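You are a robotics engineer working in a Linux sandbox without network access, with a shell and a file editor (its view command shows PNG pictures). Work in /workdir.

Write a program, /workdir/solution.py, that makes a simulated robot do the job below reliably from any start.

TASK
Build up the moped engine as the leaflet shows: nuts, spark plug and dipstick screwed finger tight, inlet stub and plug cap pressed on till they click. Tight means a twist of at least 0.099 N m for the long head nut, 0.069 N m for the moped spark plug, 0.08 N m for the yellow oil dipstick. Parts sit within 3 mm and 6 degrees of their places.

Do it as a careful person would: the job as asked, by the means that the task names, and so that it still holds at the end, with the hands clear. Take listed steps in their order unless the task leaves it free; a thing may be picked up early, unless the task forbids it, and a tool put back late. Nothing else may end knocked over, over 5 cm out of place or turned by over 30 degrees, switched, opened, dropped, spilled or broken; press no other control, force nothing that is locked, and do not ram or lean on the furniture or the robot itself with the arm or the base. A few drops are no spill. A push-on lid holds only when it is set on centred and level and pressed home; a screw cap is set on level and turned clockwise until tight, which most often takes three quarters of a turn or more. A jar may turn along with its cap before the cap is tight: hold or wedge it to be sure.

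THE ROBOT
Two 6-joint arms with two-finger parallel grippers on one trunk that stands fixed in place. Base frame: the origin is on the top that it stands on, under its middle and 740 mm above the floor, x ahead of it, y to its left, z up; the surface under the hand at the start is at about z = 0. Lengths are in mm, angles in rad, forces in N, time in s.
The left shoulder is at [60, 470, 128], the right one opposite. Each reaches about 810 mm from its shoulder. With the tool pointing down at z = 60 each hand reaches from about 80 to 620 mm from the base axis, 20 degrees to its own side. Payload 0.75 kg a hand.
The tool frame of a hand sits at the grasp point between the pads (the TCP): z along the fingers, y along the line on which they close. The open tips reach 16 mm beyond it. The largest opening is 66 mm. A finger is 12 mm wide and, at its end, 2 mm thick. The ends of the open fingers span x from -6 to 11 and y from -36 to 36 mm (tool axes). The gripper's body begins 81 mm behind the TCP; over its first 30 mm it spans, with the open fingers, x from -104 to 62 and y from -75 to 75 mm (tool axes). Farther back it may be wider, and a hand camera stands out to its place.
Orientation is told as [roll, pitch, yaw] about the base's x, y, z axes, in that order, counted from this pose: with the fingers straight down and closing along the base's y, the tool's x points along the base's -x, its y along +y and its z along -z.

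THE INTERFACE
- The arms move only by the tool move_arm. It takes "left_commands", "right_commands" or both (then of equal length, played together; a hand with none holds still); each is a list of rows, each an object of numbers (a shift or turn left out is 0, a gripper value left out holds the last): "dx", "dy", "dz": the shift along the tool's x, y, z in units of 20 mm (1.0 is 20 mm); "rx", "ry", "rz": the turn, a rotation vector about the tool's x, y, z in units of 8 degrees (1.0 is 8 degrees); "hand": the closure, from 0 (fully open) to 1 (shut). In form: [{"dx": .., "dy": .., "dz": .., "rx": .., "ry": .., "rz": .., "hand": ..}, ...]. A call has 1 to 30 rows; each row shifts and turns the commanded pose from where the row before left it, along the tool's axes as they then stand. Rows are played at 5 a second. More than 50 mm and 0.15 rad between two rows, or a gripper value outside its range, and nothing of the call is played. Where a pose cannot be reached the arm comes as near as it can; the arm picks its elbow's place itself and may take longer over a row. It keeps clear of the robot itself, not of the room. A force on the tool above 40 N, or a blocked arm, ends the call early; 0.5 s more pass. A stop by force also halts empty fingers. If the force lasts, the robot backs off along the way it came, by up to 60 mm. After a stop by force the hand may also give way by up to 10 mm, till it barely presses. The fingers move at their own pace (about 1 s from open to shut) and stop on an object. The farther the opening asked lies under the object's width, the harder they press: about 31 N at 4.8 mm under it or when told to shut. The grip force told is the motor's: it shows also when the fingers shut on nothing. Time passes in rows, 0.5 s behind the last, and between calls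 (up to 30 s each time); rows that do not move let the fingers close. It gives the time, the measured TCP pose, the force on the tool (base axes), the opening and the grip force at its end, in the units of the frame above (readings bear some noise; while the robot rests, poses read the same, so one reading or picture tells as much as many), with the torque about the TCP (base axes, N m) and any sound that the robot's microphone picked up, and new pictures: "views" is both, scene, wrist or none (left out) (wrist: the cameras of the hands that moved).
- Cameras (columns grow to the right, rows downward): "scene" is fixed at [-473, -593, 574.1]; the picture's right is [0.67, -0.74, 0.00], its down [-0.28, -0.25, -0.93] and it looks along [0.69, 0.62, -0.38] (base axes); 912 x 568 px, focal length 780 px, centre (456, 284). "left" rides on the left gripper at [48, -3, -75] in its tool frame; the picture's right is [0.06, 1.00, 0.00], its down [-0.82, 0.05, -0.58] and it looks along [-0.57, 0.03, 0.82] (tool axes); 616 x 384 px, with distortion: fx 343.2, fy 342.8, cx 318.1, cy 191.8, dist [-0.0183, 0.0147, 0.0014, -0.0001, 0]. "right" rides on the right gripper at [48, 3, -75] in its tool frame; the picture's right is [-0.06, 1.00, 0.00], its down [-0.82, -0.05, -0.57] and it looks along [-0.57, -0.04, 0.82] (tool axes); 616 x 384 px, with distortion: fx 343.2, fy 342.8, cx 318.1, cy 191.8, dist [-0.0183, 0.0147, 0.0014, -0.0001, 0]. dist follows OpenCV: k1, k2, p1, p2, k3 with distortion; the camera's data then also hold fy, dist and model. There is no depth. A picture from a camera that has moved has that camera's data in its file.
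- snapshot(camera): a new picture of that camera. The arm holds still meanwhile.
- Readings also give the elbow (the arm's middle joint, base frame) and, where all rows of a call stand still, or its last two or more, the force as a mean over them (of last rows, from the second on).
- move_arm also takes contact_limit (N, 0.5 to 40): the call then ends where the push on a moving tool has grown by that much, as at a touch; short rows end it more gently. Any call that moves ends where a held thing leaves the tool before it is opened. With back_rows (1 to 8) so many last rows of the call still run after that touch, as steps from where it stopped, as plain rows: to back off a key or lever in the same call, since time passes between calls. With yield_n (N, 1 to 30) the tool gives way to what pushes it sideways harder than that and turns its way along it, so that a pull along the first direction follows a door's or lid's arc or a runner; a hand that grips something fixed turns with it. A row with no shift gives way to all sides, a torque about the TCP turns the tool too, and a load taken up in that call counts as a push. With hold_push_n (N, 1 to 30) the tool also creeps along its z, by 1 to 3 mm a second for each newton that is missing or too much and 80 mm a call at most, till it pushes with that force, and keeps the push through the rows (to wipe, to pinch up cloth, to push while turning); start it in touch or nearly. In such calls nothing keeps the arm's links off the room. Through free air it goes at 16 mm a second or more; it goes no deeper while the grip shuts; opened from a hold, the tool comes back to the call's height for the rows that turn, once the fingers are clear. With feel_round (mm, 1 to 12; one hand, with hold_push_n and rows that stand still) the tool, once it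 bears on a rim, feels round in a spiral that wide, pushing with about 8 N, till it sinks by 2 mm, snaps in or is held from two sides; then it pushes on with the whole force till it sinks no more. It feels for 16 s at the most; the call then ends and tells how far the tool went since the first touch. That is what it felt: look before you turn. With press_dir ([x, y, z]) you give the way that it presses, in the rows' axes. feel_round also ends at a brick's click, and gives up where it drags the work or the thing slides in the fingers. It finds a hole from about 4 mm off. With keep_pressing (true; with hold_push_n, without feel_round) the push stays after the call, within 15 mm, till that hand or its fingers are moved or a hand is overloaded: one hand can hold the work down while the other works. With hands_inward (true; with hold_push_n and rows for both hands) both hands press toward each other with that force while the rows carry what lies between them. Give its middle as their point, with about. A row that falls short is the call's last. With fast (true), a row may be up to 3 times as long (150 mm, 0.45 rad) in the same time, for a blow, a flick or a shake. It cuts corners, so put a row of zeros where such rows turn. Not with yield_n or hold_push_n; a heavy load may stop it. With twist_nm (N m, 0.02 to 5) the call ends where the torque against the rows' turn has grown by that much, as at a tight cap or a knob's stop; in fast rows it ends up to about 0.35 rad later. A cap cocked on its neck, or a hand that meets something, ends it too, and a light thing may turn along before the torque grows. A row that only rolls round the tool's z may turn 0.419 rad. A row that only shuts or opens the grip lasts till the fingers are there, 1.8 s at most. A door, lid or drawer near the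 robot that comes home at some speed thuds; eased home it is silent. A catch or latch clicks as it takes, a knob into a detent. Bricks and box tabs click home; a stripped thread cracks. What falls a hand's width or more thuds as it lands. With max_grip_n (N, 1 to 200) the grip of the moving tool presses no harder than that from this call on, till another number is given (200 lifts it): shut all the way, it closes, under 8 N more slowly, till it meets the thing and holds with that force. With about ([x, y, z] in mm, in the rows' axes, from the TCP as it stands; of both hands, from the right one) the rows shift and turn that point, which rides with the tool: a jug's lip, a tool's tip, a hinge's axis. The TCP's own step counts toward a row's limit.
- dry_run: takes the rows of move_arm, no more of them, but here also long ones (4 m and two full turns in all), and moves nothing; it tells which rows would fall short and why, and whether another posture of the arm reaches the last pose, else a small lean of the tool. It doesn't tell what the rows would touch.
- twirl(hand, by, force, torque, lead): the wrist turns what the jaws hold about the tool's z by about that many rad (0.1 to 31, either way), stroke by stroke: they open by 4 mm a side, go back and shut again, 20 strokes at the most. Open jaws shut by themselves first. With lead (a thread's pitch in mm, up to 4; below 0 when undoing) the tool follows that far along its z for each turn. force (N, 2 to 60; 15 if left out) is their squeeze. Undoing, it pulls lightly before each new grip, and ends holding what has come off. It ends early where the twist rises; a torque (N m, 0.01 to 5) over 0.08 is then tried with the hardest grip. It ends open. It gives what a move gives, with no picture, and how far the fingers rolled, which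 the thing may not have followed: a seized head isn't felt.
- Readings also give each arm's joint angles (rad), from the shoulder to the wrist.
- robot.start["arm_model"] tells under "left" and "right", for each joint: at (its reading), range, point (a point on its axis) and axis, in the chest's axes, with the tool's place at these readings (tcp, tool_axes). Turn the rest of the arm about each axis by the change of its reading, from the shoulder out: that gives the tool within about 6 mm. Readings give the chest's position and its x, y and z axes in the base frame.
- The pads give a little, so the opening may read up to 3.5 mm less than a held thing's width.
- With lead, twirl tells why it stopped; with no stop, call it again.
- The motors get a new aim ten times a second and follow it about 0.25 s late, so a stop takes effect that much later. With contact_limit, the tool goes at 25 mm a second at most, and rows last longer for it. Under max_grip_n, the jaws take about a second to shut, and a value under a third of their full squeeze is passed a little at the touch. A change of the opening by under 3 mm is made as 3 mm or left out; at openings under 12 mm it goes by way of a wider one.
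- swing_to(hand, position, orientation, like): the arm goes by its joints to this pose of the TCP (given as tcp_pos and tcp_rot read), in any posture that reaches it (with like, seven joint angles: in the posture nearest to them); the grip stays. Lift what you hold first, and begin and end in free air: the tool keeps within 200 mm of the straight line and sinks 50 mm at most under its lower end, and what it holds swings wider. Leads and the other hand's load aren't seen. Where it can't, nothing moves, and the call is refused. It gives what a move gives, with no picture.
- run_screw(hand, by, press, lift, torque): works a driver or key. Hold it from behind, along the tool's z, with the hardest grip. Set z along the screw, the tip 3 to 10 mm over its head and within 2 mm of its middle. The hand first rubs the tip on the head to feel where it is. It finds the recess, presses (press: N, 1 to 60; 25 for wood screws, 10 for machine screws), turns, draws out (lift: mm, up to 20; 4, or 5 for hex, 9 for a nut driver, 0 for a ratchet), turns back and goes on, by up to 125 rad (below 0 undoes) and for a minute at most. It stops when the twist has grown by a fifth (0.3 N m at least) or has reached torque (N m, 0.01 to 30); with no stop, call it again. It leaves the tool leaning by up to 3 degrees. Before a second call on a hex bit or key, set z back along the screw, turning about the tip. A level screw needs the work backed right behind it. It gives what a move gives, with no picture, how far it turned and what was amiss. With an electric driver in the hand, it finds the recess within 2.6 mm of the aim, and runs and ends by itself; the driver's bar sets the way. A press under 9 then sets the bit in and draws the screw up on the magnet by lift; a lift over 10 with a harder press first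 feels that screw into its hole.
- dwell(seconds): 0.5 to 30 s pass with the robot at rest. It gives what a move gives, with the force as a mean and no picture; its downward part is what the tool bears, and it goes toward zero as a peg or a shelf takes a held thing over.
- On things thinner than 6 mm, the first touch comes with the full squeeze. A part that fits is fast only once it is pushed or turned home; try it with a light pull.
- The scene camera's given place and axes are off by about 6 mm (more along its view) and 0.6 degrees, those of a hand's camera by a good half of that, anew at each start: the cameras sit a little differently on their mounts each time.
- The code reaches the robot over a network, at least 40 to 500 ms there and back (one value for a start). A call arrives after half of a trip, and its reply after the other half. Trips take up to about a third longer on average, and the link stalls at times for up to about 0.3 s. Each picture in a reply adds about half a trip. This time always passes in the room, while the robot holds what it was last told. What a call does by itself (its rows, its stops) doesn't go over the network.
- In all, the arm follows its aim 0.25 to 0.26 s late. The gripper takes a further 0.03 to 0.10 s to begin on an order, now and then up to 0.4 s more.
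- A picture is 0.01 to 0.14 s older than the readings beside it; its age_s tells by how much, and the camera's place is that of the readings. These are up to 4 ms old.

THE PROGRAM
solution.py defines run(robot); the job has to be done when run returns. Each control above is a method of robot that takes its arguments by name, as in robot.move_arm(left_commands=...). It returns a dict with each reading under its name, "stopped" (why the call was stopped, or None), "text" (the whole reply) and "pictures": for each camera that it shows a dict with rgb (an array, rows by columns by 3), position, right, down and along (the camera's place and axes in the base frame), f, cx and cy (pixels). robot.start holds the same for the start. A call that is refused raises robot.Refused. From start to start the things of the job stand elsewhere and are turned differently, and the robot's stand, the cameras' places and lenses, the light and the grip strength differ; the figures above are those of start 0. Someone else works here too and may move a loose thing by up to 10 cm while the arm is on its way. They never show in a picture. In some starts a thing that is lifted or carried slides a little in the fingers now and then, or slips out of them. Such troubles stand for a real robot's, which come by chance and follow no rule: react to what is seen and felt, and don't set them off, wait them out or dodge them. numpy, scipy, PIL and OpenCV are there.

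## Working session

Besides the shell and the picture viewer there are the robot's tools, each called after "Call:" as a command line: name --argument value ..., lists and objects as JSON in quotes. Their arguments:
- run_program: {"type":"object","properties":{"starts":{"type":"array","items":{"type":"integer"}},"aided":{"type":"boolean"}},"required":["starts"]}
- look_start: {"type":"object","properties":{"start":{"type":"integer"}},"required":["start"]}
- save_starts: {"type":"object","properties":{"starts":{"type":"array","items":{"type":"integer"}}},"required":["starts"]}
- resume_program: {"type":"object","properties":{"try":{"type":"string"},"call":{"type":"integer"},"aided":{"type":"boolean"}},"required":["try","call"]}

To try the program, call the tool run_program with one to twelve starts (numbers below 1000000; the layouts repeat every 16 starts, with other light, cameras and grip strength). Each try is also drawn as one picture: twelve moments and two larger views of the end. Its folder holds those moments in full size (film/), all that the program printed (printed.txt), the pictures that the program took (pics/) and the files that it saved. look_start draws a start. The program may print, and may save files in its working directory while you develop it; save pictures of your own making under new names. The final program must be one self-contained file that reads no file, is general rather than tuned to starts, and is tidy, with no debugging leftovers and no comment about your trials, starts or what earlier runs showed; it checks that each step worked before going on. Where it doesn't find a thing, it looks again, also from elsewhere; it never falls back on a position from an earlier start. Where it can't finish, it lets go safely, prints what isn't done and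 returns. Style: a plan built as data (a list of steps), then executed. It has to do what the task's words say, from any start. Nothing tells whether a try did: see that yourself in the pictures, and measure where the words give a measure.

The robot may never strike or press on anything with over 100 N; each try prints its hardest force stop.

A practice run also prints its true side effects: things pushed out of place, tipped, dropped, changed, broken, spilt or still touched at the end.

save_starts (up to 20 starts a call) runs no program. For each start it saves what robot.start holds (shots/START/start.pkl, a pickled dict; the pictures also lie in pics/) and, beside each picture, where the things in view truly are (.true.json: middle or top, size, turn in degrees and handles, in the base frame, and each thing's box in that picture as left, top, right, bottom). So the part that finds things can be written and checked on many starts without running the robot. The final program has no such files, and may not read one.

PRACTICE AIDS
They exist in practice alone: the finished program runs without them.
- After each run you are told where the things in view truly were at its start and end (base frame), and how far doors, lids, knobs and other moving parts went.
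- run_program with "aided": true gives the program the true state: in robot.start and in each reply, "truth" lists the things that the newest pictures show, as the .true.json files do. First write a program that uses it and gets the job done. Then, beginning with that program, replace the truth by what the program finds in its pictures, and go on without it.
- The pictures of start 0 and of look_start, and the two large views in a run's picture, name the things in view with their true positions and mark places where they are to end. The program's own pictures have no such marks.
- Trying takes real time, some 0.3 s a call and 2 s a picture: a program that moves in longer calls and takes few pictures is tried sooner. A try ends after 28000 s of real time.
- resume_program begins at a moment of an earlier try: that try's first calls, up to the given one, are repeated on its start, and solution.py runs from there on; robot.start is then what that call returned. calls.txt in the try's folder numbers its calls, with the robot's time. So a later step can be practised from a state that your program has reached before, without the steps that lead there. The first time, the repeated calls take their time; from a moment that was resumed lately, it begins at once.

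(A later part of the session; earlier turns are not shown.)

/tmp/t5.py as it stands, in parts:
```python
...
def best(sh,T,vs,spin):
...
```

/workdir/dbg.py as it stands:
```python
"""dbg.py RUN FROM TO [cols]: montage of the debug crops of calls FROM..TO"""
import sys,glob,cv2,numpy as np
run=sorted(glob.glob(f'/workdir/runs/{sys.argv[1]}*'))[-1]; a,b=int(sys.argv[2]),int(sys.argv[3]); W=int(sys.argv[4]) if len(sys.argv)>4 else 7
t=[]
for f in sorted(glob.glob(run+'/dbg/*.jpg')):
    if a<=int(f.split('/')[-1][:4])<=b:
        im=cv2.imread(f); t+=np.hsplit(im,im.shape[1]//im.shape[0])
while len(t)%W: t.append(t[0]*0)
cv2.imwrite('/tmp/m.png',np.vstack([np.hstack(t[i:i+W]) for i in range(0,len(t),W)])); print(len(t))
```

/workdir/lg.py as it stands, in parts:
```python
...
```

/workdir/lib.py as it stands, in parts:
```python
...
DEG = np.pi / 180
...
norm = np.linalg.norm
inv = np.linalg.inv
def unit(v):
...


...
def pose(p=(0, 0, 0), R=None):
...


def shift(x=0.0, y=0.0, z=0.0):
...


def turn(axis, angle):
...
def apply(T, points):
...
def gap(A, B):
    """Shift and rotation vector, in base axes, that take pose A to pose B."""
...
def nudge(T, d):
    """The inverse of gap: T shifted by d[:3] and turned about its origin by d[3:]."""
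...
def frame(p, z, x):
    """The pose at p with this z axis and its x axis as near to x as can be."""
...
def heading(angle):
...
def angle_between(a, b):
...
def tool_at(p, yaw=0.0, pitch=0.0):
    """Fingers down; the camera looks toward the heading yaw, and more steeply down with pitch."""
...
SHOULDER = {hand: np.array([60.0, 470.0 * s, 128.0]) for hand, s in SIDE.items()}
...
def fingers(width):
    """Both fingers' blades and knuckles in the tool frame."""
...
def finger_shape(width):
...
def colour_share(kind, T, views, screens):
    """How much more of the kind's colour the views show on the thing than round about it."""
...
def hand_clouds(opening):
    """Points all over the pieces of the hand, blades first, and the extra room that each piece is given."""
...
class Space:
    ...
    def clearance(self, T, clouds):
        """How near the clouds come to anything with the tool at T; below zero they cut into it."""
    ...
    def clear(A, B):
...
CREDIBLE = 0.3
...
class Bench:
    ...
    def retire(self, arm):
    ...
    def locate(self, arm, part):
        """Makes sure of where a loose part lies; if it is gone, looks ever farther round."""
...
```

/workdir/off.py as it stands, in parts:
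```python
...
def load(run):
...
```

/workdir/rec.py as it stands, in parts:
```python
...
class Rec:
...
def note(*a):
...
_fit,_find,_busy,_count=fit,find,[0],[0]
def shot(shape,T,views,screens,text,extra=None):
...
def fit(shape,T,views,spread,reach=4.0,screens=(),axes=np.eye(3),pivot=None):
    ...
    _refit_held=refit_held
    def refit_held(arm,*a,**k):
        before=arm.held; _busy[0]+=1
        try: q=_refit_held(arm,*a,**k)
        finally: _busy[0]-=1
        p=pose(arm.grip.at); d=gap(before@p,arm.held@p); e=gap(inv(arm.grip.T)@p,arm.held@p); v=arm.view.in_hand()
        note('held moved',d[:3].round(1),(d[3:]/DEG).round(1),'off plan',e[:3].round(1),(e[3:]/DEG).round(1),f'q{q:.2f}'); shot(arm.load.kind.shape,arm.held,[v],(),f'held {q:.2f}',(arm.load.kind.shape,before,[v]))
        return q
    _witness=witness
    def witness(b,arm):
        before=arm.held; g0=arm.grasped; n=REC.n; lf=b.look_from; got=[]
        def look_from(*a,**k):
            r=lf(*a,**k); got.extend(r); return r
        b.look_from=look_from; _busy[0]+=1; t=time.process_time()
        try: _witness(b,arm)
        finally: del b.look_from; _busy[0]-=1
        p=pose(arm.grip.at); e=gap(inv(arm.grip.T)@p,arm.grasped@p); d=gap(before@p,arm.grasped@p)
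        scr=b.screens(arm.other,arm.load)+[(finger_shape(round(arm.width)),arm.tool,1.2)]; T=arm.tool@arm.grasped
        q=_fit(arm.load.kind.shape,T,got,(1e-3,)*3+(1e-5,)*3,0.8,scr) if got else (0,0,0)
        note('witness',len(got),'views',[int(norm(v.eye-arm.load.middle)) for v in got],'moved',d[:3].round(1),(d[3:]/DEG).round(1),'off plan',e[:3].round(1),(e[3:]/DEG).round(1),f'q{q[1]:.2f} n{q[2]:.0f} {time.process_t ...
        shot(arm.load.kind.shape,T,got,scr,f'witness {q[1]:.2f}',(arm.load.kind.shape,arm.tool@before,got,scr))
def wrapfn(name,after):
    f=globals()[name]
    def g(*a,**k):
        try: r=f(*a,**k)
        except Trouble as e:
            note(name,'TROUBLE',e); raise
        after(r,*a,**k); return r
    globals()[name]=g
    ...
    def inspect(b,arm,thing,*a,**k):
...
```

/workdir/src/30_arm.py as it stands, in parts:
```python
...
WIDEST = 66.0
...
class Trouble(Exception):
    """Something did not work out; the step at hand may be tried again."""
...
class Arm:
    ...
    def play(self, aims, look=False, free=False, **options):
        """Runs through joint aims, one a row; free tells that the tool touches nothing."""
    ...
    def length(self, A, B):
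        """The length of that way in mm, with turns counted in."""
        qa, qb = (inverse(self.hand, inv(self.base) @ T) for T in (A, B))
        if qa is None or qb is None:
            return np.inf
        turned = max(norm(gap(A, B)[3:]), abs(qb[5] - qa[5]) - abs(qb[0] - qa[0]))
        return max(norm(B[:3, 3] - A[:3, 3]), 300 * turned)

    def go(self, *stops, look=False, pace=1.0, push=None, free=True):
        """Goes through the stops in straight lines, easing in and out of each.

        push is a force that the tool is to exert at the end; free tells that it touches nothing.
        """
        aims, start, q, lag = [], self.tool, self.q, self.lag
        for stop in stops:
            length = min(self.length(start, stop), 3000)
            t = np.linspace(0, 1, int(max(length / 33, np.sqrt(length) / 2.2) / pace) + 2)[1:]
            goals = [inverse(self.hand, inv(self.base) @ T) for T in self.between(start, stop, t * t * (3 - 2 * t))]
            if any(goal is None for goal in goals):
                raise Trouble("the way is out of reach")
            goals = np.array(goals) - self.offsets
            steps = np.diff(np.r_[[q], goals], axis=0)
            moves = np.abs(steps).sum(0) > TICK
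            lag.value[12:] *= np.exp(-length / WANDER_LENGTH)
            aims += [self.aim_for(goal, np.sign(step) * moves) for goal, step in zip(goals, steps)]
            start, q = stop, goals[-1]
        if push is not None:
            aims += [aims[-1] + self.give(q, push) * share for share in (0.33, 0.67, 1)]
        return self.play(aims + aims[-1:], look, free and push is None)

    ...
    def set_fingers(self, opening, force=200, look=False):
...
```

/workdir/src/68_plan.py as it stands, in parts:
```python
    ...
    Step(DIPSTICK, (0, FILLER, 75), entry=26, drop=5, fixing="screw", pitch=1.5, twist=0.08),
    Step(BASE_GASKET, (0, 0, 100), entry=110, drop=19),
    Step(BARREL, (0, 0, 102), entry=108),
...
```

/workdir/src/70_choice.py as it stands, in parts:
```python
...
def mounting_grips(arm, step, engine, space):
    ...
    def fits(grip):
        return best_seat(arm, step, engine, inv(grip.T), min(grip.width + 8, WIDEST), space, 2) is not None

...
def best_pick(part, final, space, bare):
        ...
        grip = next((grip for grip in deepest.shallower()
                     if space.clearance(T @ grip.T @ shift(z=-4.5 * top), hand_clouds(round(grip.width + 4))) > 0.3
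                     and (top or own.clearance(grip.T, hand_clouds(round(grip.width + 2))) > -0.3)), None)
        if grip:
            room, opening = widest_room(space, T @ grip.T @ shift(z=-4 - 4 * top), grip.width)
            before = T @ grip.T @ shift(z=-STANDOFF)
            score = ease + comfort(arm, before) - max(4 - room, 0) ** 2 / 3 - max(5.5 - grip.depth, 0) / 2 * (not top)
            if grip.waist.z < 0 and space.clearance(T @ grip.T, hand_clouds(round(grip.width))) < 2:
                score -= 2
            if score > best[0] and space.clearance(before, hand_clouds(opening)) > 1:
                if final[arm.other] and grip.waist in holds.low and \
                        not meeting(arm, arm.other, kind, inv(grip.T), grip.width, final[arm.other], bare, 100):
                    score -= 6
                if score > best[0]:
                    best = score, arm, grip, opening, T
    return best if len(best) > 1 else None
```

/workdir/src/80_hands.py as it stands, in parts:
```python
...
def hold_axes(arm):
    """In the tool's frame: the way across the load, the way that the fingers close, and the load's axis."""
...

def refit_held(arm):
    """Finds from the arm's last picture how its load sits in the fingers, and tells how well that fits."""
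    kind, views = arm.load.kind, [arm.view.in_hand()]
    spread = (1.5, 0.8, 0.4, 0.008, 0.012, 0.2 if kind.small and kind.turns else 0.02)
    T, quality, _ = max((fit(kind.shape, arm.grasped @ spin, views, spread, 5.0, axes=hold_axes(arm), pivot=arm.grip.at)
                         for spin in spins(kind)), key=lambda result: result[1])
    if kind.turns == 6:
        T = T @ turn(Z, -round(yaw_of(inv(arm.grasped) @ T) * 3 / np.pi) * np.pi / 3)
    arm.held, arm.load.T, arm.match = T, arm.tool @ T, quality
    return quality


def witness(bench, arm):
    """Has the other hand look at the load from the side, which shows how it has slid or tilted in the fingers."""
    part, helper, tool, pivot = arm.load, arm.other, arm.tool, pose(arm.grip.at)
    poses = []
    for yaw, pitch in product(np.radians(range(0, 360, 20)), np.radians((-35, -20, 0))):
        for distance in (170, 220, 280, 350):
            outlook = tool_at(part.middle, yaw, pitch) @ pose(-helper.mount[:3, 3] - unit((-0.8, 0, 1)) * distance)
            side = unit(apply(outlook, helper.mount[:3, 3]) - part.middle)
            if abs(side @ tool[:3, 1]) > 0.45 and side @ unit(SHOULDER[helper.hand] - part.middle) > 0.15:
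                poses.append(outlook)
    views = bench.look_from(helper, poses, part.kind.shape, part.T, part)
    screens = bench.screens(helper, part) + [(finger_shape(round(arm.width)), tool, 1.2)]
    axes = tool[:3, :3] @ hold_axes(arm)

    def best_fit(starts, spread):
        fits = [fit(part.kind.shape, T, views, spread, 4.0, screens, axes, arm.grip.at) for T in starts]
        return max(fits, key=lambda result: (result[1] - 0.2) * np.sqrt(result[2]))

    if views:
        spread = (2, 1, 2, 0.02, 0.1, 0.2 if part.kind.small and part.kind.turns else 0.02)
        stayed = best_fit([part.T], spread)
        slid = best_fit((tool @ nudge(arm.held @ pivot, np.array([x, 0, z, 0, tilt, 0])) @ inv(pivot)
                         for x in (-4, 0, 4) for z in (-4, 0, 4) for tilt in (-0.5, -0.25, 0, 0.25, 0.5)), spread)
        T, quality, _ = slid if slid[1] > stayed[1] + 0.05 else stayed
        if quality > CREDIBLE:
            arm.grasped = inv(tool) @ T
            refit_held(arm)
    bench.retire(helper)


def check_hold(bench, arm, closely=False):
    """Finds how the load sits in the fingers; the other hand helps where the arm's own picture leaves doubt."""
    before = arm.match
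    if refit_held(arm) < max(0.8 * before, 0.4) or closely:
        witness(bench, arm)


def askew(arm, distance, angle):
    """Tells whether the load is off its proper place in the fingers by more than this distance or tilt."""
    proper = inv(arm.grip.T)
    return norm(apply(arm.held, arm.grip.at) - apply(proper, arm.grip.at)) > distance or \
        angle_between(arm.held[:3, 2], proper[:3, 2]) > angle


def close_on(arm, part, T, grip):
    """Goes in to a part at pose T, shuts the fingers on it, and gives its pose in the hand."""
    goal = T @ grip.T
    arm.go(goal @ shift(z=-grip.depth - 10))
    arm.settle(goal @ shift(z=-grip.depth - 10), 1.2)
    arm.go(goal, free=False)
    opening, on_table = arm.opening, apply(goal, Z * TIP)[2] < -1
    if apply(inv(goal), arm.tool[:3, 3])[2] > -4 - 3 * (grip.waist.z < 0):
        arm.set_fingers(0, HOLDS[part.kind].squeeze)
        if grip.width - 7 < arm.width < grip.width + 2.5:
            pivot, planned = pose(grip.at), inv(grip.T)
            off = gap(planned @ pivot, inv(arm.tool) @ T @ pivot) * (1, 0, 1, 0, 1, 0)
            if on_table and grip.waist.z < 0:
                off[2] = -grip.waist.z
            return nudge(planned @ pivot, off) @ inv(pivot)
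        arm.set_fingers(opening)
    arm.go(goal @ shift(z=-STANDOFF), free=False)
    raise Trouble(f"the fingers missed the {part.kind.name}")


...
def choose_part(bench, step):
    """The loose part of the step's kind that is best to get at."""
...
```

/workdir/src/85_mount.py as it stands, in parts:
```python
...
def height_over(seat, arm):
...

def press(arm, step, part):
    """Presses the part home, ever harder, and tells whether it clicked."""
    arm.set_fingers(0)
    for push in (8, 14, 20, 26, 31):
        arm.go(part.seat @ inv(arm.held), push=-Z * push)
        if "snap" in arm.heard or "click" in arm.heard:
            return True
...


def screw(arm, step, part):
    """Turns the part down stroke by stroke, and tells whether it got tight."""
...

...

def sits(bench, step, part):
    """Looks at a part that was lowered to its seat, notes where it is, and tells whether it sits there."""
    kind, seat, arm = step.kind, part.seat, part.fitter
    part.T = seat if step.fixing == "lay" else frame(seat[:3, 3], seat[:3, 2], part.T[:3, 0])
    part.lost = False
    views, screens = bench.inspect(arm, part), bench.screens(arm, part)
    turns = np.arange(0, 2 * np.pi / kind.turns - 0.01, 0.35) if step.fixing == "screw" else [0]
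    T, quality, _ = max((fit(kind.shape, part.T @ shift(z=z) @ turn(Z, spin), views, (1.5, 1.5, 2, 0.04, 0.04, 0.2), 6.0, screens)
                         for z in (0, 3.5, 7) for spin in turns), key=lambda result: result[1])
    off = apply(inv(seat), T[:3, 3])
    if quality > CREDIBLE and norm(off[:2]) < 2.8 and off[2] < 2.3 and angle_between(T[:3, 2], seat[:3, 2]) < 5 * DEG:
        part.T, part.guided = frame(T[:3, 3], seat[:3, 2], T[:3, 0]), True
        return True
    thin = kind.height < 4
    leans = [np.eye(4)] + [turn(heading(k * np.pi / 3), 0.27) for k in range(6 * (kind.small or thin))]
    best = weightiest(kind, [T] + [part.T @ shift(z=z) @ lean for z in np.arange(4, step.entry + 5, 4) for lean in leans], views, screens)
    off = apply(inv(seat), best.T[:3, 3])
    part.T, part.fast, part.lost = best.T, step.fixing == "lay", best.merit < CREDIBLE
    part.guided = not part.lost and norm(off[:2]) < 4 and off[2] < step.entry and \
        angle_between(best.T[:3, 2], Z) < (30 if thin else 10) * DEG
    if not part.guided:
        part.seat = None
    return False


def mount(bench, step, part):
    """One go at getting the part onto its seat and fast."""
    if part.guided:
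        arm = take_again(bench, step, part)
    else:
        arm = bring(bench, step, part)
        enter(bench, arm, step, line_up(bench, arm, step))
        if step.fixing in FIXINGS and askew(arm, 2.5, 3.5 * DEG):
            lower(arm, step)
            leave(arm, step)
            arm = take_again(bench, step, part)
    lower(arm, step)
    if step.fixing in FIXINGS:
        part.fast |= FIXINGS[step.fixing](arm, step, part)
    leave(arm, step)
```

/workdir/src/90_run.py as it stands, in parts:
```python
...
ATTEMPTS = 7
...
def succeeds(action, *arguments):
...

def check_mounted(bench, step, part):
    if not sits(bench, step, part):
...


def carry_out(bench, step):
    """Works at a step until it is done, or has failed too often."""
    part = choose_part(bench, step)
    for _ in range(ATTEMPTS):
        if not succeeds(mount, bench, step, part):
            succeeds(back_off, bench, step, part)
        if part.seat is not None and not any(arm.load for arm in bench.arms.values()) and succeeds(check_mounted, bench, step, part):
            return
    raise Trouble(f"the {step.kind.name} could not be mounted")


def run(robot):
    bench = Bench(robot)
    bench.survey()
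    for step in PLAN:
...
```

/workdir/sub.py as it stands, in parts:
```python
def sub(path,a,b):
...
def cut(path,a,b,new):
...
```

```bash
cd /workdir && python3 lg.py 032_start7 104 146 | cut -c1-150; python3 lg.py 032_start7 146 190 | grep -E "G200|pick|TROUB" | cut -c1-140; python3 dbg.py 032_start7 131 143 4
```

```text
104 L 4 V [292.6 111.8 133.9] [0.4 0.3 1.0] [0.04 0.03 -0.05] 35.5 7.8
 # held moved [0. 0. -0.1] [0. 0.3 -0.3] off plan [-1.7 0.2 -1.7] [0.3 -0.9 -0.3] q0.56
 # entered [0.1 0.2 -7.9]
105 L 4  [292.8 111.0 126.0] [0.6 -0.4 8.7] [0.12 0.09 0.03] 35.5 7.6
106 L 2 G200} [293.0 111.2 125.9] [-0.9 1.2 7.9] [0.04 0.04 0.02] 34.9 30.9
107 L 5  [291.4 112.1 126.1] [2.1 -2.5 4.9] [-0.02 -0.02 -0.02] 34.9 30.9
108 L 5  [291.6 112.0 125.9] [-0.2 0.0 8.8] [0.04 -0.03 0.03] 34.9 30.9
109 L 5  [291.7 112.4 125.8] [1.3 -0.4 15.0] [-0.06 -0.02 0.0] 34.9 30.7
110 L 5  [291.8 112.1 125.5] [0.0 -0.1 19.8] [0.0 -0.06 0.01] 34.9 30.8
111 L 5  [291.4 112.0 125.6] [2.4 -0.8 20.4] [-0.05 -0.09 -0.04] 34.9 31.3
112 L 2  [292.2 112.2 125.0] [0.9 -1.2 1.6] [0.08 -0.01 0.02] 34.9 30.4  heard: snap
113 L 2 G200} [292.3 112.0 125.0] [1.5 -1.3 0.2] [0.03 0.02 -0.01] 43.9 0.1
114 L 4  [292.0 112.6 155.5] [-1.2 -0.2 -2.3] [-0.04 -0.01 0.04] 43.9 0.0
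115 L 5 V [297.1 96.8 188.4] [-2.0 4.0 -1.5] [-0.02 0.04 -0.05] 43.9 0.1
116 L 26 V [274.5 107.5 189.1] [1.8 -3.1 1.4] [0.02 -0.01 -0.04] 43.9 0.1
 # sits True [-0.4 0.9 0.1] False
 # Trouble: the inlet stub is not fast.
117 L 2 G200} [274.0 107.7 188.8] [0.6 -2.3 -0.7] [0.0 0.03 -0.01] 47.9 0.1
118 L 30  [292.2 111.8 160.1] [1.1 -0.7 1.1] [0.01 0.03 0.07] 47.9 0.1
119 L 1  [292.1 111.9 159.7] [0.8 -1.1 1.9] [0.02 0.03 0.04] 47.9 0.1
120 L 3  [292.9 111.1 142.8] [0.0 -0.4 1.5] [0.04 0.03 0.03] 47.9 0.1
121 L 2  [291.4 111.3 141.5] [0.2 -0.5 0.8] [-0.02 -0.03 0.04] 47.9 0.0
122 L 3  [293.0 111.1 128.8] [1.2 -0.7 1.2] [0.02 0.01 -0.05] 47.9 0.1
123 L 2 G8} [292.8 111.3 127.4] [-0.8 -0.4 6.0] [0.08 0.09 0.01] 35.5 7.9
124 L 3  [292.8 111.3 127.3] [-0.9 1.6 10.0] [0.12 0.06 0.06] 35.5 8.6
125 L 2 G200} [292.8 111.2 127.3] [0.0 0.7 10.9] [0.18 0.09 0.01] 34.8 31.3
126 L 5  [292.9 111.0 127.2] [-1.1 3.5 9.3] [-0.13 -0.22 0.07] 34.8 31.3
127 L 2  [292.9 111.1 127.3] [-0.6 -0.1 2.0] [0.07 0.0 0.01] 34.8 32.1
128 L 2 G200} [293.3 110.7 127.4] [0.2 -2.0 0.5] [0.04 0.03 0.0] 43.8 0.1
129 L 4  [293.0 111.7 157.4] [-1.2 -0.4 -1.7] [-0.04 0.02 0.06] 43.8 0.1
130 L 5 V [296.7 97.0 187.7] [-1.4 3.3 -2.1] [-0.04 0.01 -0.08] 43.8 0.1
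131 L 27 V [273.7 106.9 188.4] [1.0 -3.4 0.1] [-0.03 0.02 -0.06] 43.8 0.1
 # sits True [0.2 0.4 0. ] False
 # pick dipstick [417. -255. 15.] ((-4.1), 'right', 'z', 17.5, 'd', 7, 'open', 26, 'tilt', 0) 0.1s
132 L 15  [276.3 397.6 291.8] [1.7 -0.5 1.7] [0.02 -0.03 0.06] 43.8 0.0
133 R 10 V [409.7 -264.6 95.5] [-3.2 -0.4 0.2] [-0.03 -0.01 -0.02] 45.6 0.1
134 R 17 V [432.3 -270.9 93.7] [-2.8 -1.4 0.0] [0.0 -0.05 -0.05] 45.6 0.0
 # sight dipstick 2 51.62978354511309 True [417. -255. 15.] -> [417.4 -255.6 13.6] axis [0.86 -0.5 0.01]
 # pick dipstick [417. -256. 14.] ((-4.1), 'right', 'z', 17.5, 'd', 7, 'open', 26, 'tilt', 0) 0.1s
135 R 2 G200} [432.8 -270.7 94.1] [-3.9 -2.4 -0.3] [0.02 0.0 -0.03] 25.7 0.0
136 R 30  [420.7 -253.9 53.3] [0.3 -0.3 2.2] [0.02 0.05 0.01] 25.7 0.1
137 R 2 V [419.4 -254.4 52.0] [0.4 -0.5 0.5] [-0.03 0.01 0.04] 25.7 0.0
138 R 3  [420.2 -254.1 39.7] [0.8 0.3 0.9] [-0.02 0.0 0.06] 25.7 0.0
139 R 2  [418.5 -255.1 37.0] [0.8 0.4 1.5] [-0.02 -0.01 0.06] 25.7 0.0
140 R 3  [420.8 -255.7 22.0] [0.9 0.7 1.6] [-0.02 0.04 -0.05] 25.7 0.1
141 R 2 G200} [420.6 -256.0 21.6] [0.7 0.3 5.6] [-0.04 -0.02 -0.06] 24.8 33.2
142 R 2 G200} [419.8 -256.2 21.3] [-0.1 -0.5 0.9] [-0.01 -0.06 -0.03] 25.9 0.1
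143 R 4  [418.9 -256.0 52.1] [-0.7 -0.6 -2.8] [0.0 -0.03 0.08] 25.9 0.2
 # bring TROUBLE the fingers missed the dipstick
 # Trouble: the fingers missed the dipstick.
 # pick dipstick [417. -256. 14.] ((-4.1), 'right', 'z', 17.5, 'd', 7, 'open', 26, 'tilt', 0) 0.0s
144 R 5 V [436.9 -269.9 92.5] [-2.8 -1.9 0.3] [-0.04 0.0 -0.06] 25.9 0.0
145 R 21 V [415.5 -271.7 91.9] [3.4 2.1 -1.2] [0.01 0.0 -0.05] 25.9 0.1
 # sight dipstick 2 51.62978354511309 True [417. -256. 14.] -> [416.3 -258. 13.5] axis [0.88 -0.47 0.02]
 # pick dipstick [416. -258. 14.] ((-4.1), 'right', 'z', 17.5, 'd', 7, 'open', 26, 'tilt', 0) 0.0s
146 R 2 G200} [415.2 -271.8 91.8] [2.9 1.5 -1.0] [-0.02 -0.01 -0.05] 25.9 0.1
146 R 2 G200} [415.2 -271.8 91.8] [2.9 1.5 -1.0] [-0.02 -0.01 -0.05] 25.9 0.1
153 R 2 G200} [419.2 -257.7 21.7] [-0.3 -0.6 4.4] [-0.08 -0.04 0.03] 19.9 33.1
154 R 2 G200} [418.4 -257.9 20.5] [-0.4 0.2 1.3] [-0.02 -0.04 -0.02] 25.9 0.0
 # bring TROUBLE the fingers missed the dipstick
 # pick dipstick [417. -259. 14.] ((-4.1), 'right', 'z', 17.5, 'd', 7, 'open', 26, 'tilt', 0) 0.0s
 # pick dipstick [417. -261. 14.] ((-4.1), 'right', 'z', 17.5, 'd', 7, 'open', 26, 'tilt', 0) 0.0s
158 R 2 G200} [415.3 -274.5 91.5] [3.2 1.0 0.0] [-0.04 -0.03 -0.03] 25.9 0.0
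163 R 2 G200} [419.1 -261.0 21.2] [0.1 -0.3 3.2] [-0.04 -0.07 0.03] 19.6 32.9
164 R 2 G200} [419.2 -260.8 21.0] [0.6 0.3 1.6] [-0.04 -0.01 0.06] 25.6 0.0
 # bring TROUBLE the fingers missed the dipstick
 # pick dipstick [417. -262. 14.] ((-4.1), 'right', 'z', 17.5, 'd', 7, 'open', 26, 'tilt', 0) 0.1s
 # pick dipstick [416. -265. 14.] ((-4.1), 'right', 'z', 17.5, 'd', 7, 'open', 26, 'tilt', 0) 0.1s
168 R 2 G200} [415.1 -277.7 91.5] [2.8 1.3 -0.2] [0.02 0.08 -0.07] 25.6 0.0
173 R 2 G200} [419.9 -264.6 21.4] [0.2 0.3 5.0] [-0.09 0.03 0.0] 19.9 33.3
174 R 2 G200} [419.4 -264.5 21.4] [1.3 1.0 0.6] [-0.04 0.01 -0.04] 25.9 0.1
 # bring TROUBLE the fingers missed the dipstick
 # pick dipstick [417. -265. 14.] ((-4.1), 'right', 'z', 17.5, 'd', 7, 'open', 26, 'tilt', 0) 0.0s
 # pick dipstick [418. -267. 14.] ((-4.0), 'right', 'z', 17.5, 'd', 7, 'open', 26, 'tilt', 0) 0.1s
178 R 2 G200} [423.6 -282.6 90.8] [2.1 1.7 0.3] [-0.02 -0.01 -0.03] 25.9 0.0
183 R 2 G200} [420.2 -267.4 21.6] [1.2 1.0 6.8] [0.02 0.03 -0.05] 14.2 33.0
190 L 2 G200} [278.3 399.5 293.4] [1.8 0.0 1.4] [-0.01 -0.09 -0.07] 23.8 0.0
4
```

View /tmp/m.png

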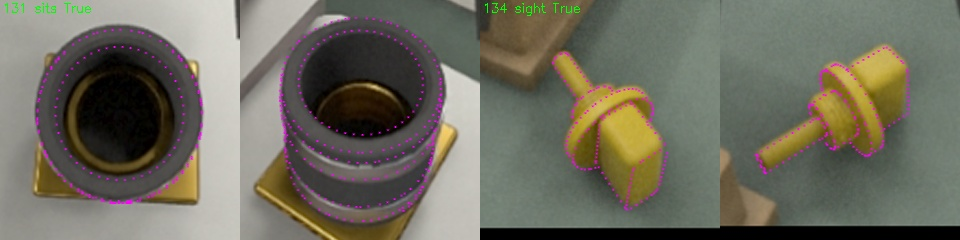

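```bash
cd /workdir && cat > /tmp/ed2.py <<'EOF'
import sys; sys.path.insert(0,'/workdir')
from sub import sub,cut
sub('src/68_plan.py','entry=110, drop=19','entry=110, drop=23')
p='src/70_choice.py'
sub(p,'min(grip.width + 8, WIDEST), space, 2) is not None','min(grip.width + 8, WIDEST), space, 1) is not None')
sub(p,'''                score -= 2
            if score > best[0] and space''','''                score -= 2
            if not top and min(own.clearance(grip.T @ shift(x), hand_clouds(round(grip.width + 2))) for x in (-2, 2)) < -0.3:
                score -= 1.5
            if score > best[0] and space''')
p='src/30_arm.py'
sub(p,'abs(qb[5] - qa[5]) - abs(qb[0] - qa[0]))','abs(qb[5] - qa[5]) - abs(qb[0] - qa[0]), *np.abs(qb - qa)[1:5])')
sub(p,'return self.play(aims + aims[-1:], look, free and push is None)','return self.play(aims + aims[-1:] * (4 if look else 1), look, free and push is None)')
p='src/80_hands.py'
sub(p,'def refit_held(arm):','def refit_held(arm, slide=0.4):')
sub(p,'spread = (1.5, 0.8, 0.4, 0.008','spread = (1.5, 0.8, slide, 0.008')
cut(p,'def witness(','def check_hold(','''def witness(bench, arm):
    """Has the other hand look at the load from the side, which shows if it has slid or tilted in the fingers."""
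    part, helper, pivot = arm.load, arm.other, pose(arm.grip.at)
    poses = []
    for yaw, pitch, distance in product(np.radians(range(0, 360, 20)), np.radians((-35, -20, 0)), (170, 220, 280, 350)):
        outlook = tool_at(part.middle, yaw, pitch) @ pose(-helper.mount[:3, 3] - unit((-0.8, 0, 1)) * distance)
        side = unit(apply(outlook, helper.mount[:3, 3]) - part.middle)
        if abs(side @ arm.tool[:3, 1]) > 0.45 and side @ unit(SHOULDER[helper.hand] - part.middle) > 0.15:
            poses.append(outlook)
    views = bench.look_from(helper, poses, part.kind.shape, part.T, part)
    tool, spread = arm.tool, (2, 1.2, 2, 0.02, 0.1, 0.2 if part.kind.small and part.kind.turns else 0.02)
    screens = bench.screens(helper, part) + [(finger_shape(round(arm.width)), tool, 1.2)]

    def refit(x=0.0, z=0.0, tilt=0.0):
        start = tool @ nudge(arm.held @ pivot, np.array([x, 0, z, 0, tilt, 0])) @ inv(pivot)
        return fit(part.kind.shape, start, views, spread, 4.0, screens, tool[:3, :3] @ hold_axes(arm), arm.grip.at)

    if views:
        stayed = refit()
        slid = max((refit(*start) for start in product((-4, 0, 4), (-4, 0, 4), (-0.5, -0.25, 0, 0.25, 0.5))),
                   key=lambda result: (result[1] - 0.2) * np.sqrt(result[2]))
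        T, quality, _ = slid if slid[1] > stayed[1] + 0.05 else stayed
        if quality > CREDIBLE and differs(arm, inv(tool) @ T, 3.2, 3.5 * DEG):
            arm.grasped = inv(tool) @ T
            refit_held(arm, slide=1.2)
            arm.grasped = arm.held
    bench.retire(helper)


''')
cut(p,'def askew(','def close_on(','''def askew(arm, distance, angle):
    return differs(arm, inv(arm.grip.T), distance, angle)


''')
sub(p,'def refit_held(','''def differs(arm, held, distance, angle):
    """Tells whether the load sits off that pose in the fingers by more than this distance or tilt."""
    return norm(apply(arm.held, arm.grip.at) - apply(held, arm.grip.at)) > distance or \\
        angle_between(arm.held[:3, 2], held[:3, 2]) > angle


def refit_held(''')
p='src/85_mount.py'
cut(p,'def press(','def screw(','''def clicked(arm):
    return "snap" in arm.heard or "click" in arm.heard


def press(arm, step, part):
    """Presses the part home, ever harder, and tells whether it clicked."""
    arm.set_fingers(0)
    for push in (8, 14, 20, 25, 30, 34, 38, 42):
        arm.go(part.seat @ inv(arm.held), push=-Z * push)
        if clicked(arm) or arm.wrench[2] > 31 or height_over(part.seat, arm) < -7:
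            break
    arm.go(arm.tool, free=False)
    return clicked(arm)


''')
cut(p,'def sits(','def mount(','''def sits(bench, step, part):
    """Looks at a part that was lowered to its seat, notes where it is, and tells whether it sits there."""
    kind, seat, arm = step.kind, part.seat, part.fitter
    part.T = seated = seat if step.fixing == "lay" else frame(seat[:3, 3], seat[:3, 2], part.T[:3, 0])
    part.lost = False
    views, screens = bench.inspect(arm, part), bench.screens(arm, part)

    def best_fit(starts, spread):
        fits = [fit(kind.shape, T, views, spread, 6.0, screens) for T in starts]
        T, quality, _ = max(fits, key=lambda result: (result[1] - 0.2) * np.sqrt(result[2]))
        return T, quality * (1 if kind.colour == "grey" else 0.25 + 0.75 * colour_share(kind, T, views, screens))

    turns = np.arange(0, 2 * np.pi / kind.turns - 0.01, 0.35) if step.fixing == "screw" else [0]
    T, merit = best_fit((seated @ shift(z=z) @ turn(Z, spin) for z in (0, 3.5, 7) for spin in turns), (1.5, 1.5, 2, 0.04, 0.04, 0.2))
    off = apply(inv(seat), T[:3, 3])
    if merit > 0.8 * CREDIBLE and norm(off[:2]) < 3 and off[2] < 2.8 and angle_between(T[:3, 2], seat[:3, 2]) < 5 * DEG:
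        part.T = frame(T[:3, 3], seat[:3, 2], T[:3, 0])
        return True
    leans = [np.eye(4)] + [turn(heading(k * np.pi / 3), 0.27) for k in range(6 * (kind.small or kind.height < 4))]
    starts = [T] + [seated @ shift(z=z) @ lean for z in np.arange(4, step.entry + 5, 4) for lean in leans]
    T, merit = best_fit(starts, (2, 2, 3, 0.15, 0.15, 0.3))
    part.T, part.lost = (T, False) if merit > CREDIBLE else (seated, True)
    return False


def on_guide(step, part):
    off = apply(inv(part.seat), part.T[:3, 3])
    return norm(off[:2]) < 4 and off[2] < step.entry and angle_between(part.T[:3, 2], Z) < (30 if step.kind.height < 4 else 10) * DEG


def check_mounted(bench, step, part):
    """Raises Trouble unless the part is on its seat and fast; notes where it is instead."""
    if not sits(bench, step, part):
        if part.lost:
            bench.locate(part.fitter, part)
        part.guided, part.fast = on_guide(step, part), step.fixing == "lay"
        if not part.guided:
            part.seat = None
        raise Trouble(f"the {step.kind.name} does not sit on its seat")
    part.guided = True
    if not part.fast:
        raise Trouble(f"the {step.kind.name} is not fast")
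    part.mounted = True


''')
p='src/90_run.py'
cut(p,'def check_mounted(','def run(','''def carry_out(bench, step):
    """Works at a step until it is done, or has failed too often."""
    part = choose_part(bench, step)
    for _ in range(ATTEMPTS):
        unseen = part.lost and part.seat is not None
        if not unseen and not succeeds(mount, bench, step, part):
            succeeds(back_off, bench, step, part)
        in_hand = any(arm.load for arm in bench.arms.values())
        if part.seat is not None and not in_hand and succeeds(check_mounted, bench, step, part):
            return
    raise Trouble(f"the {step.kind.name} could not be mounted")


''')
p='rec.py'
cut(p,"    _witness=witness","def wrapfn(",'''    _witness=witness; _differs=differs; _seen=[]
    def differs(arm,held,*a):
        if sys._getframe(1).f_code.co_name=='witness': L=sys._getframe(1).f_locals; _seen.append((held,L['quality'],L['tool'],L['views'],L['screens'],arm.held))
        return _differs(arm,held,*a)
    def witness(b,arm):
        g0=arm.grasped; _busy[0]+=1; _seen.clear()
        try: _witness(b,arm)
        finally: _busy[0]-=1
        if not _seen: note('witness NOTHING'); return
        held,q,tool,got,scr,before=_seen[0]
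        p=pose(arm.grip.at); e=gap(inv(arm.grip.T)@p,held@p); d=gap(before@p,held@p)
        note('witness',[int(norm(v.eye-arm.load.middle)) for v in got],'sees',d[:3].round(1),(d[3:]/DEG).round(1),'off plan',e[:3].round(1),(e[3:]/DEG).round(1),f'q{q:.2f}','ADOPTED'*(arm.grasped is not g0))
        shot(arm.load.kind.shape,tool@held,got,scr,f'witness {q:.2f}',(arm.load.kind.shape,tool@before,got,scr))
''')
EOF
python3 /tmp/ed2.py && python3 build.py >/dev/null && OMP_NUM_THREADS=1 python3 an27.py | sed -n '7,8p;15,40p' | cut -c1-330; cat an14.py; python3 build.py exp/full.py
```

```text
green base gasket [  0.   0. 100.]
  90:2.3ra  180:2.3ra  270:2.3ra  0:2.3ra
washer [ 28. -28. 195.]
  90:3.6bl  105:0.2bl  120:-0.9bl  135:-1.0bl  150:-1.1bl  165:-1.1bl  180:-1.1bl  195:-1.0bl  210:-1.1bl  225:-0.9bl  240:-0.8bl  255:-0.9bl  270:2.7bl  285:-0.5bl  300:-0.8bl  315:-0.9bl  330:-1.1bl  345:-1.0bl  0:-1.1bl  15:-1.1bl  30:-1.1bl  45:-1.0bl  60:-0.9bl  75:-0.4bl
washer [-28.  28. 195.]
  90:2.6bl  105:-0.5bl  120:-0.9bl  135:-0.9bl  150:-1.0bl  165:-1.0bl  180:-1.1bl  195:-1.1bl  210:-1.1bl  225:-1.0bl  240:-0.9bl  255:-0.4bl  270:3.5bl  285:0.1bl  300:-0.9bl  315:-1.1bl  330:-1.1bl  345:-1.1bl  0:-1.1bl  15:-1.0bl  30:-1.0bl  45:-0.9bl  60:-0.9bl  75:-0.9bl
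washer [-28. -28. 195.]
  90:3.6bl  105:-0.4bl  120:-0.9bl  135:-1.0bl  150:-1.1bl  165:-1.1bl  180:-1.1bl  195:-1.0bl  210:-1.1bl  225:-0.9bl  240:-0.8bl  255:-0.5bl  270:2.7bl  285:-0.9bl  300:-0.8bl  315:-0.9bl  330:-1.1bl  345:-1.0bl  0:-1.1bl  15:-1.1bl  30:-1.1bl  45:-1.0bl  60:-0.9bl  75:0.2bl
washer [ 28.  28. 195.]
  90:2.6bl  105:-0.9bl  120:-0.9bl  135:-0.9bl  150:-1.0bl  165:-1.0bl  180:-1.1bl  195:-1.1bl  210:-1.1bl  225:-1.1bl  240:-0.9bl  255:0.1bl  270:3.5bl  285:-0.4bl  300:-0.9bl  315:-1.0bl  330:-1.1bl  345:-1.1bl  0:-1.1bl  15:-1.0bl  30:-1.0bl  45:-0.9bl  60:-0.9bl  75:-0.5bl
head nut [ 28. -28. 198.]
  120:10.7bl  135:10.7bl  150:10.7bl  165:10.7bl  180:10.7bl  195:10.7bl  210:10.7bl  225:10.7bl  240:10.7bl  255:10.7bl  270:10.7bl  285:10.7bl  300:10.7bl  315:10.7bl  330:10.7bl  345:10.7bl  0:10.7bl  15:10.7bl  30:10.7bl  45:10.7bl  60:10.7bl  75:10.7bl  90:10.7bl  105:10.7bl
head nut [-28.  28. 198.]
  120:10.7bl  135:10.7bl  150:10.7bl  165:10.7bl  180:10.7bl  195:10.7bl  210:10.7bl  225:10.7bl  240:10.7bl  255:10.7bl  270:10.7bl  285:10.7bl  300:10.7bl  315:10.7bl  330:10.7bl  345:10.7bl  0:10.7bl  15:10.7bl  30:10.7bl  45:10.7bl  60:10.7bl  75:10.7bl  90:10.7bl  105:10.7bl
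head nut [-28. -28. 198.]
  120:10.7bl  135:10.7bl  150:10.7bl  165:10.7bl  180:10.7bl  195:10.7bl  210:10.7bl  225:10.7bl  240:10.7bl  255:10.7bl  270:10.7bl  285:10.7bl  300:10.7bl  315:10.7bl  330:10.7bl  345:10.7bl  0:10.7bl  15:10.7bl  30:10.7bl  45:10.7bl  60:10.7bl  75:10.7bl  90:10.7bl  105:10.7bl
head nut [ 28.  28. 198.]
  120:10.7bl  135:10.7bl  150:10.7bl  165:10.7bl  180:10.7bl  195:10.7bl  210:10.7bl  225:10.7bl  240:10.7bl  255:10.7bl  270:10.7bl  285:10.7bl  300:10.7bl  315:10.7bl  330:10.7bl  345:10.7bl  0:10.7bl  15:10.7bl  30:10.7bl  45:10.7bl  60:10.7bl  75:10.7bl  90:10.7bl  105:10.7bl
spark plug [  0.   0. 178.]
  90:11.9bl  105:12.2bl  120:14.0bl  135:13.5bl  150:12.2bl  165:12.2bl  180:13.2bl  195:12.2bl  210:12.2bl  225:13.5bl  240:14.0bl  255:12.2bl  270:11.9bl  285:12.2bl  300:14.0bl  315:13.5bl  330:12.2bl  345:12.2bl  0:13.2bl  15:12.2bl  30:12.2bl  45:13.5bl  60:14.0bl  75:12.2bl
plug cap [  0.   0. 220.]
  90:11.5bl  105:11.5bl  120:11.5bl  135:11.4bl  150:11.5bl  165:11.5bl  180:11.4bl  195:11.5bl  210:11.5bl  225:11.4bl  240:11.5bl  255:11.5bl  270:11.5bl  285:11.5bl  300:11.5bl  315:11.4bl  330:11.5bl  345:11.5bl  0:11.5bl  15:11.5bl  30:11.5bl  45:11.4bl  60:11.5bl  75:11.5bl
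from off import *
import sys,time
KINDS={k.name:k for k in vars(lib).values() if isinstance(k,Kind)}
log=pickle.load(open('runs/011_start0/log.pkl','rb'))
def mk():
    arms={}
    for h in SIDE: arms[h]=Arm(Fake(log[0][2]),h,arms)
    for a in arms.values(): a.q=a.joints(a.home)
    return arms
for k in map(int,sys.argv[1:]):
    things=[Thing(KINDS[n],T) for n,T in pickle.load(open(f'/tmp/things{k}.pkl','rb'))]
    L=levelling([t for t in things if t.kind in (ENGINE,BOARD,RACK,BARREL,HEAD)])
    for t in things[1:]: t.T=L@t.T
    arms=mk(); engine=things[1]; engine.mounted=True; out=[]; t0=time.time()
    for step in PLAN:
        part=next(t for t in things if t.kind is step.kind and not t.mounted); s=step.kind.name.split()[-1][:4]+':'
        if step.kind is REED and part.T[2,2]<-0.9: part.T=pose(part.T[:3,3]*(1,1,0))
        if step.kind in (WASHER,): part.T=frame(part.T[:3,3],Z,X)
        try:
          for n in range(4):
            space=Space(screens_of([t for t in things if t is not part])); bare=Space(screens_of([t for t in things if t.mounted or t.kind in (LEAFLET,STAND)]))
            final={a:mounting_grips(a,step,engine,bare) for a in arms.values()}
            r=best_pick(part,final,space,bare)
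            if r is None: raise Trouble('none')
            sc,arm,grip,opening,T=r; part.T=T
            tool=T@grip.T; top=grip.waist is HOLDS[step.kind].top
            room=widest_room(space,tool@shift(z=-4-3*top),grip.width)[0]
            s+=arm.hand[0].upper()+('t' if top else f'{HOLDS[step.kind].waists.index(grip.waist)}a{angle_between(-tool[:3,2],Z)/DEG:.0f}d{grip.depth:.0f}')+(f'(r{room:.1f})' if room<3 else '')
            arm.load,arm.held,arm.width=part,inv(grip.T),grip.width
            if top and best_seat(arm,step,engine,arm.held,min(66,grip.width+8),space): break
            if grip.waist in HOLDS[step.kind].low and meeting(arm,arm.other,step.kind,arm.held,grip.width,final[arm.other],space): s+='H'; break
            part.T=parking(arm,T,space); s+=f'P' if step.kind is not WASHER else ''
        except Trouble as e: s+='!'+str(e)
        part.T=engine.T@step.seat; part.mounted=True; out+=[s] if s not in('gask:Lt','barr:Lt','head:Lt','wash:RtLt','wash:Lt','plug:RtPLt') else []
    print(k,f'{time.time()-t0:.0f}s',' '.join(out),flush=True)
```

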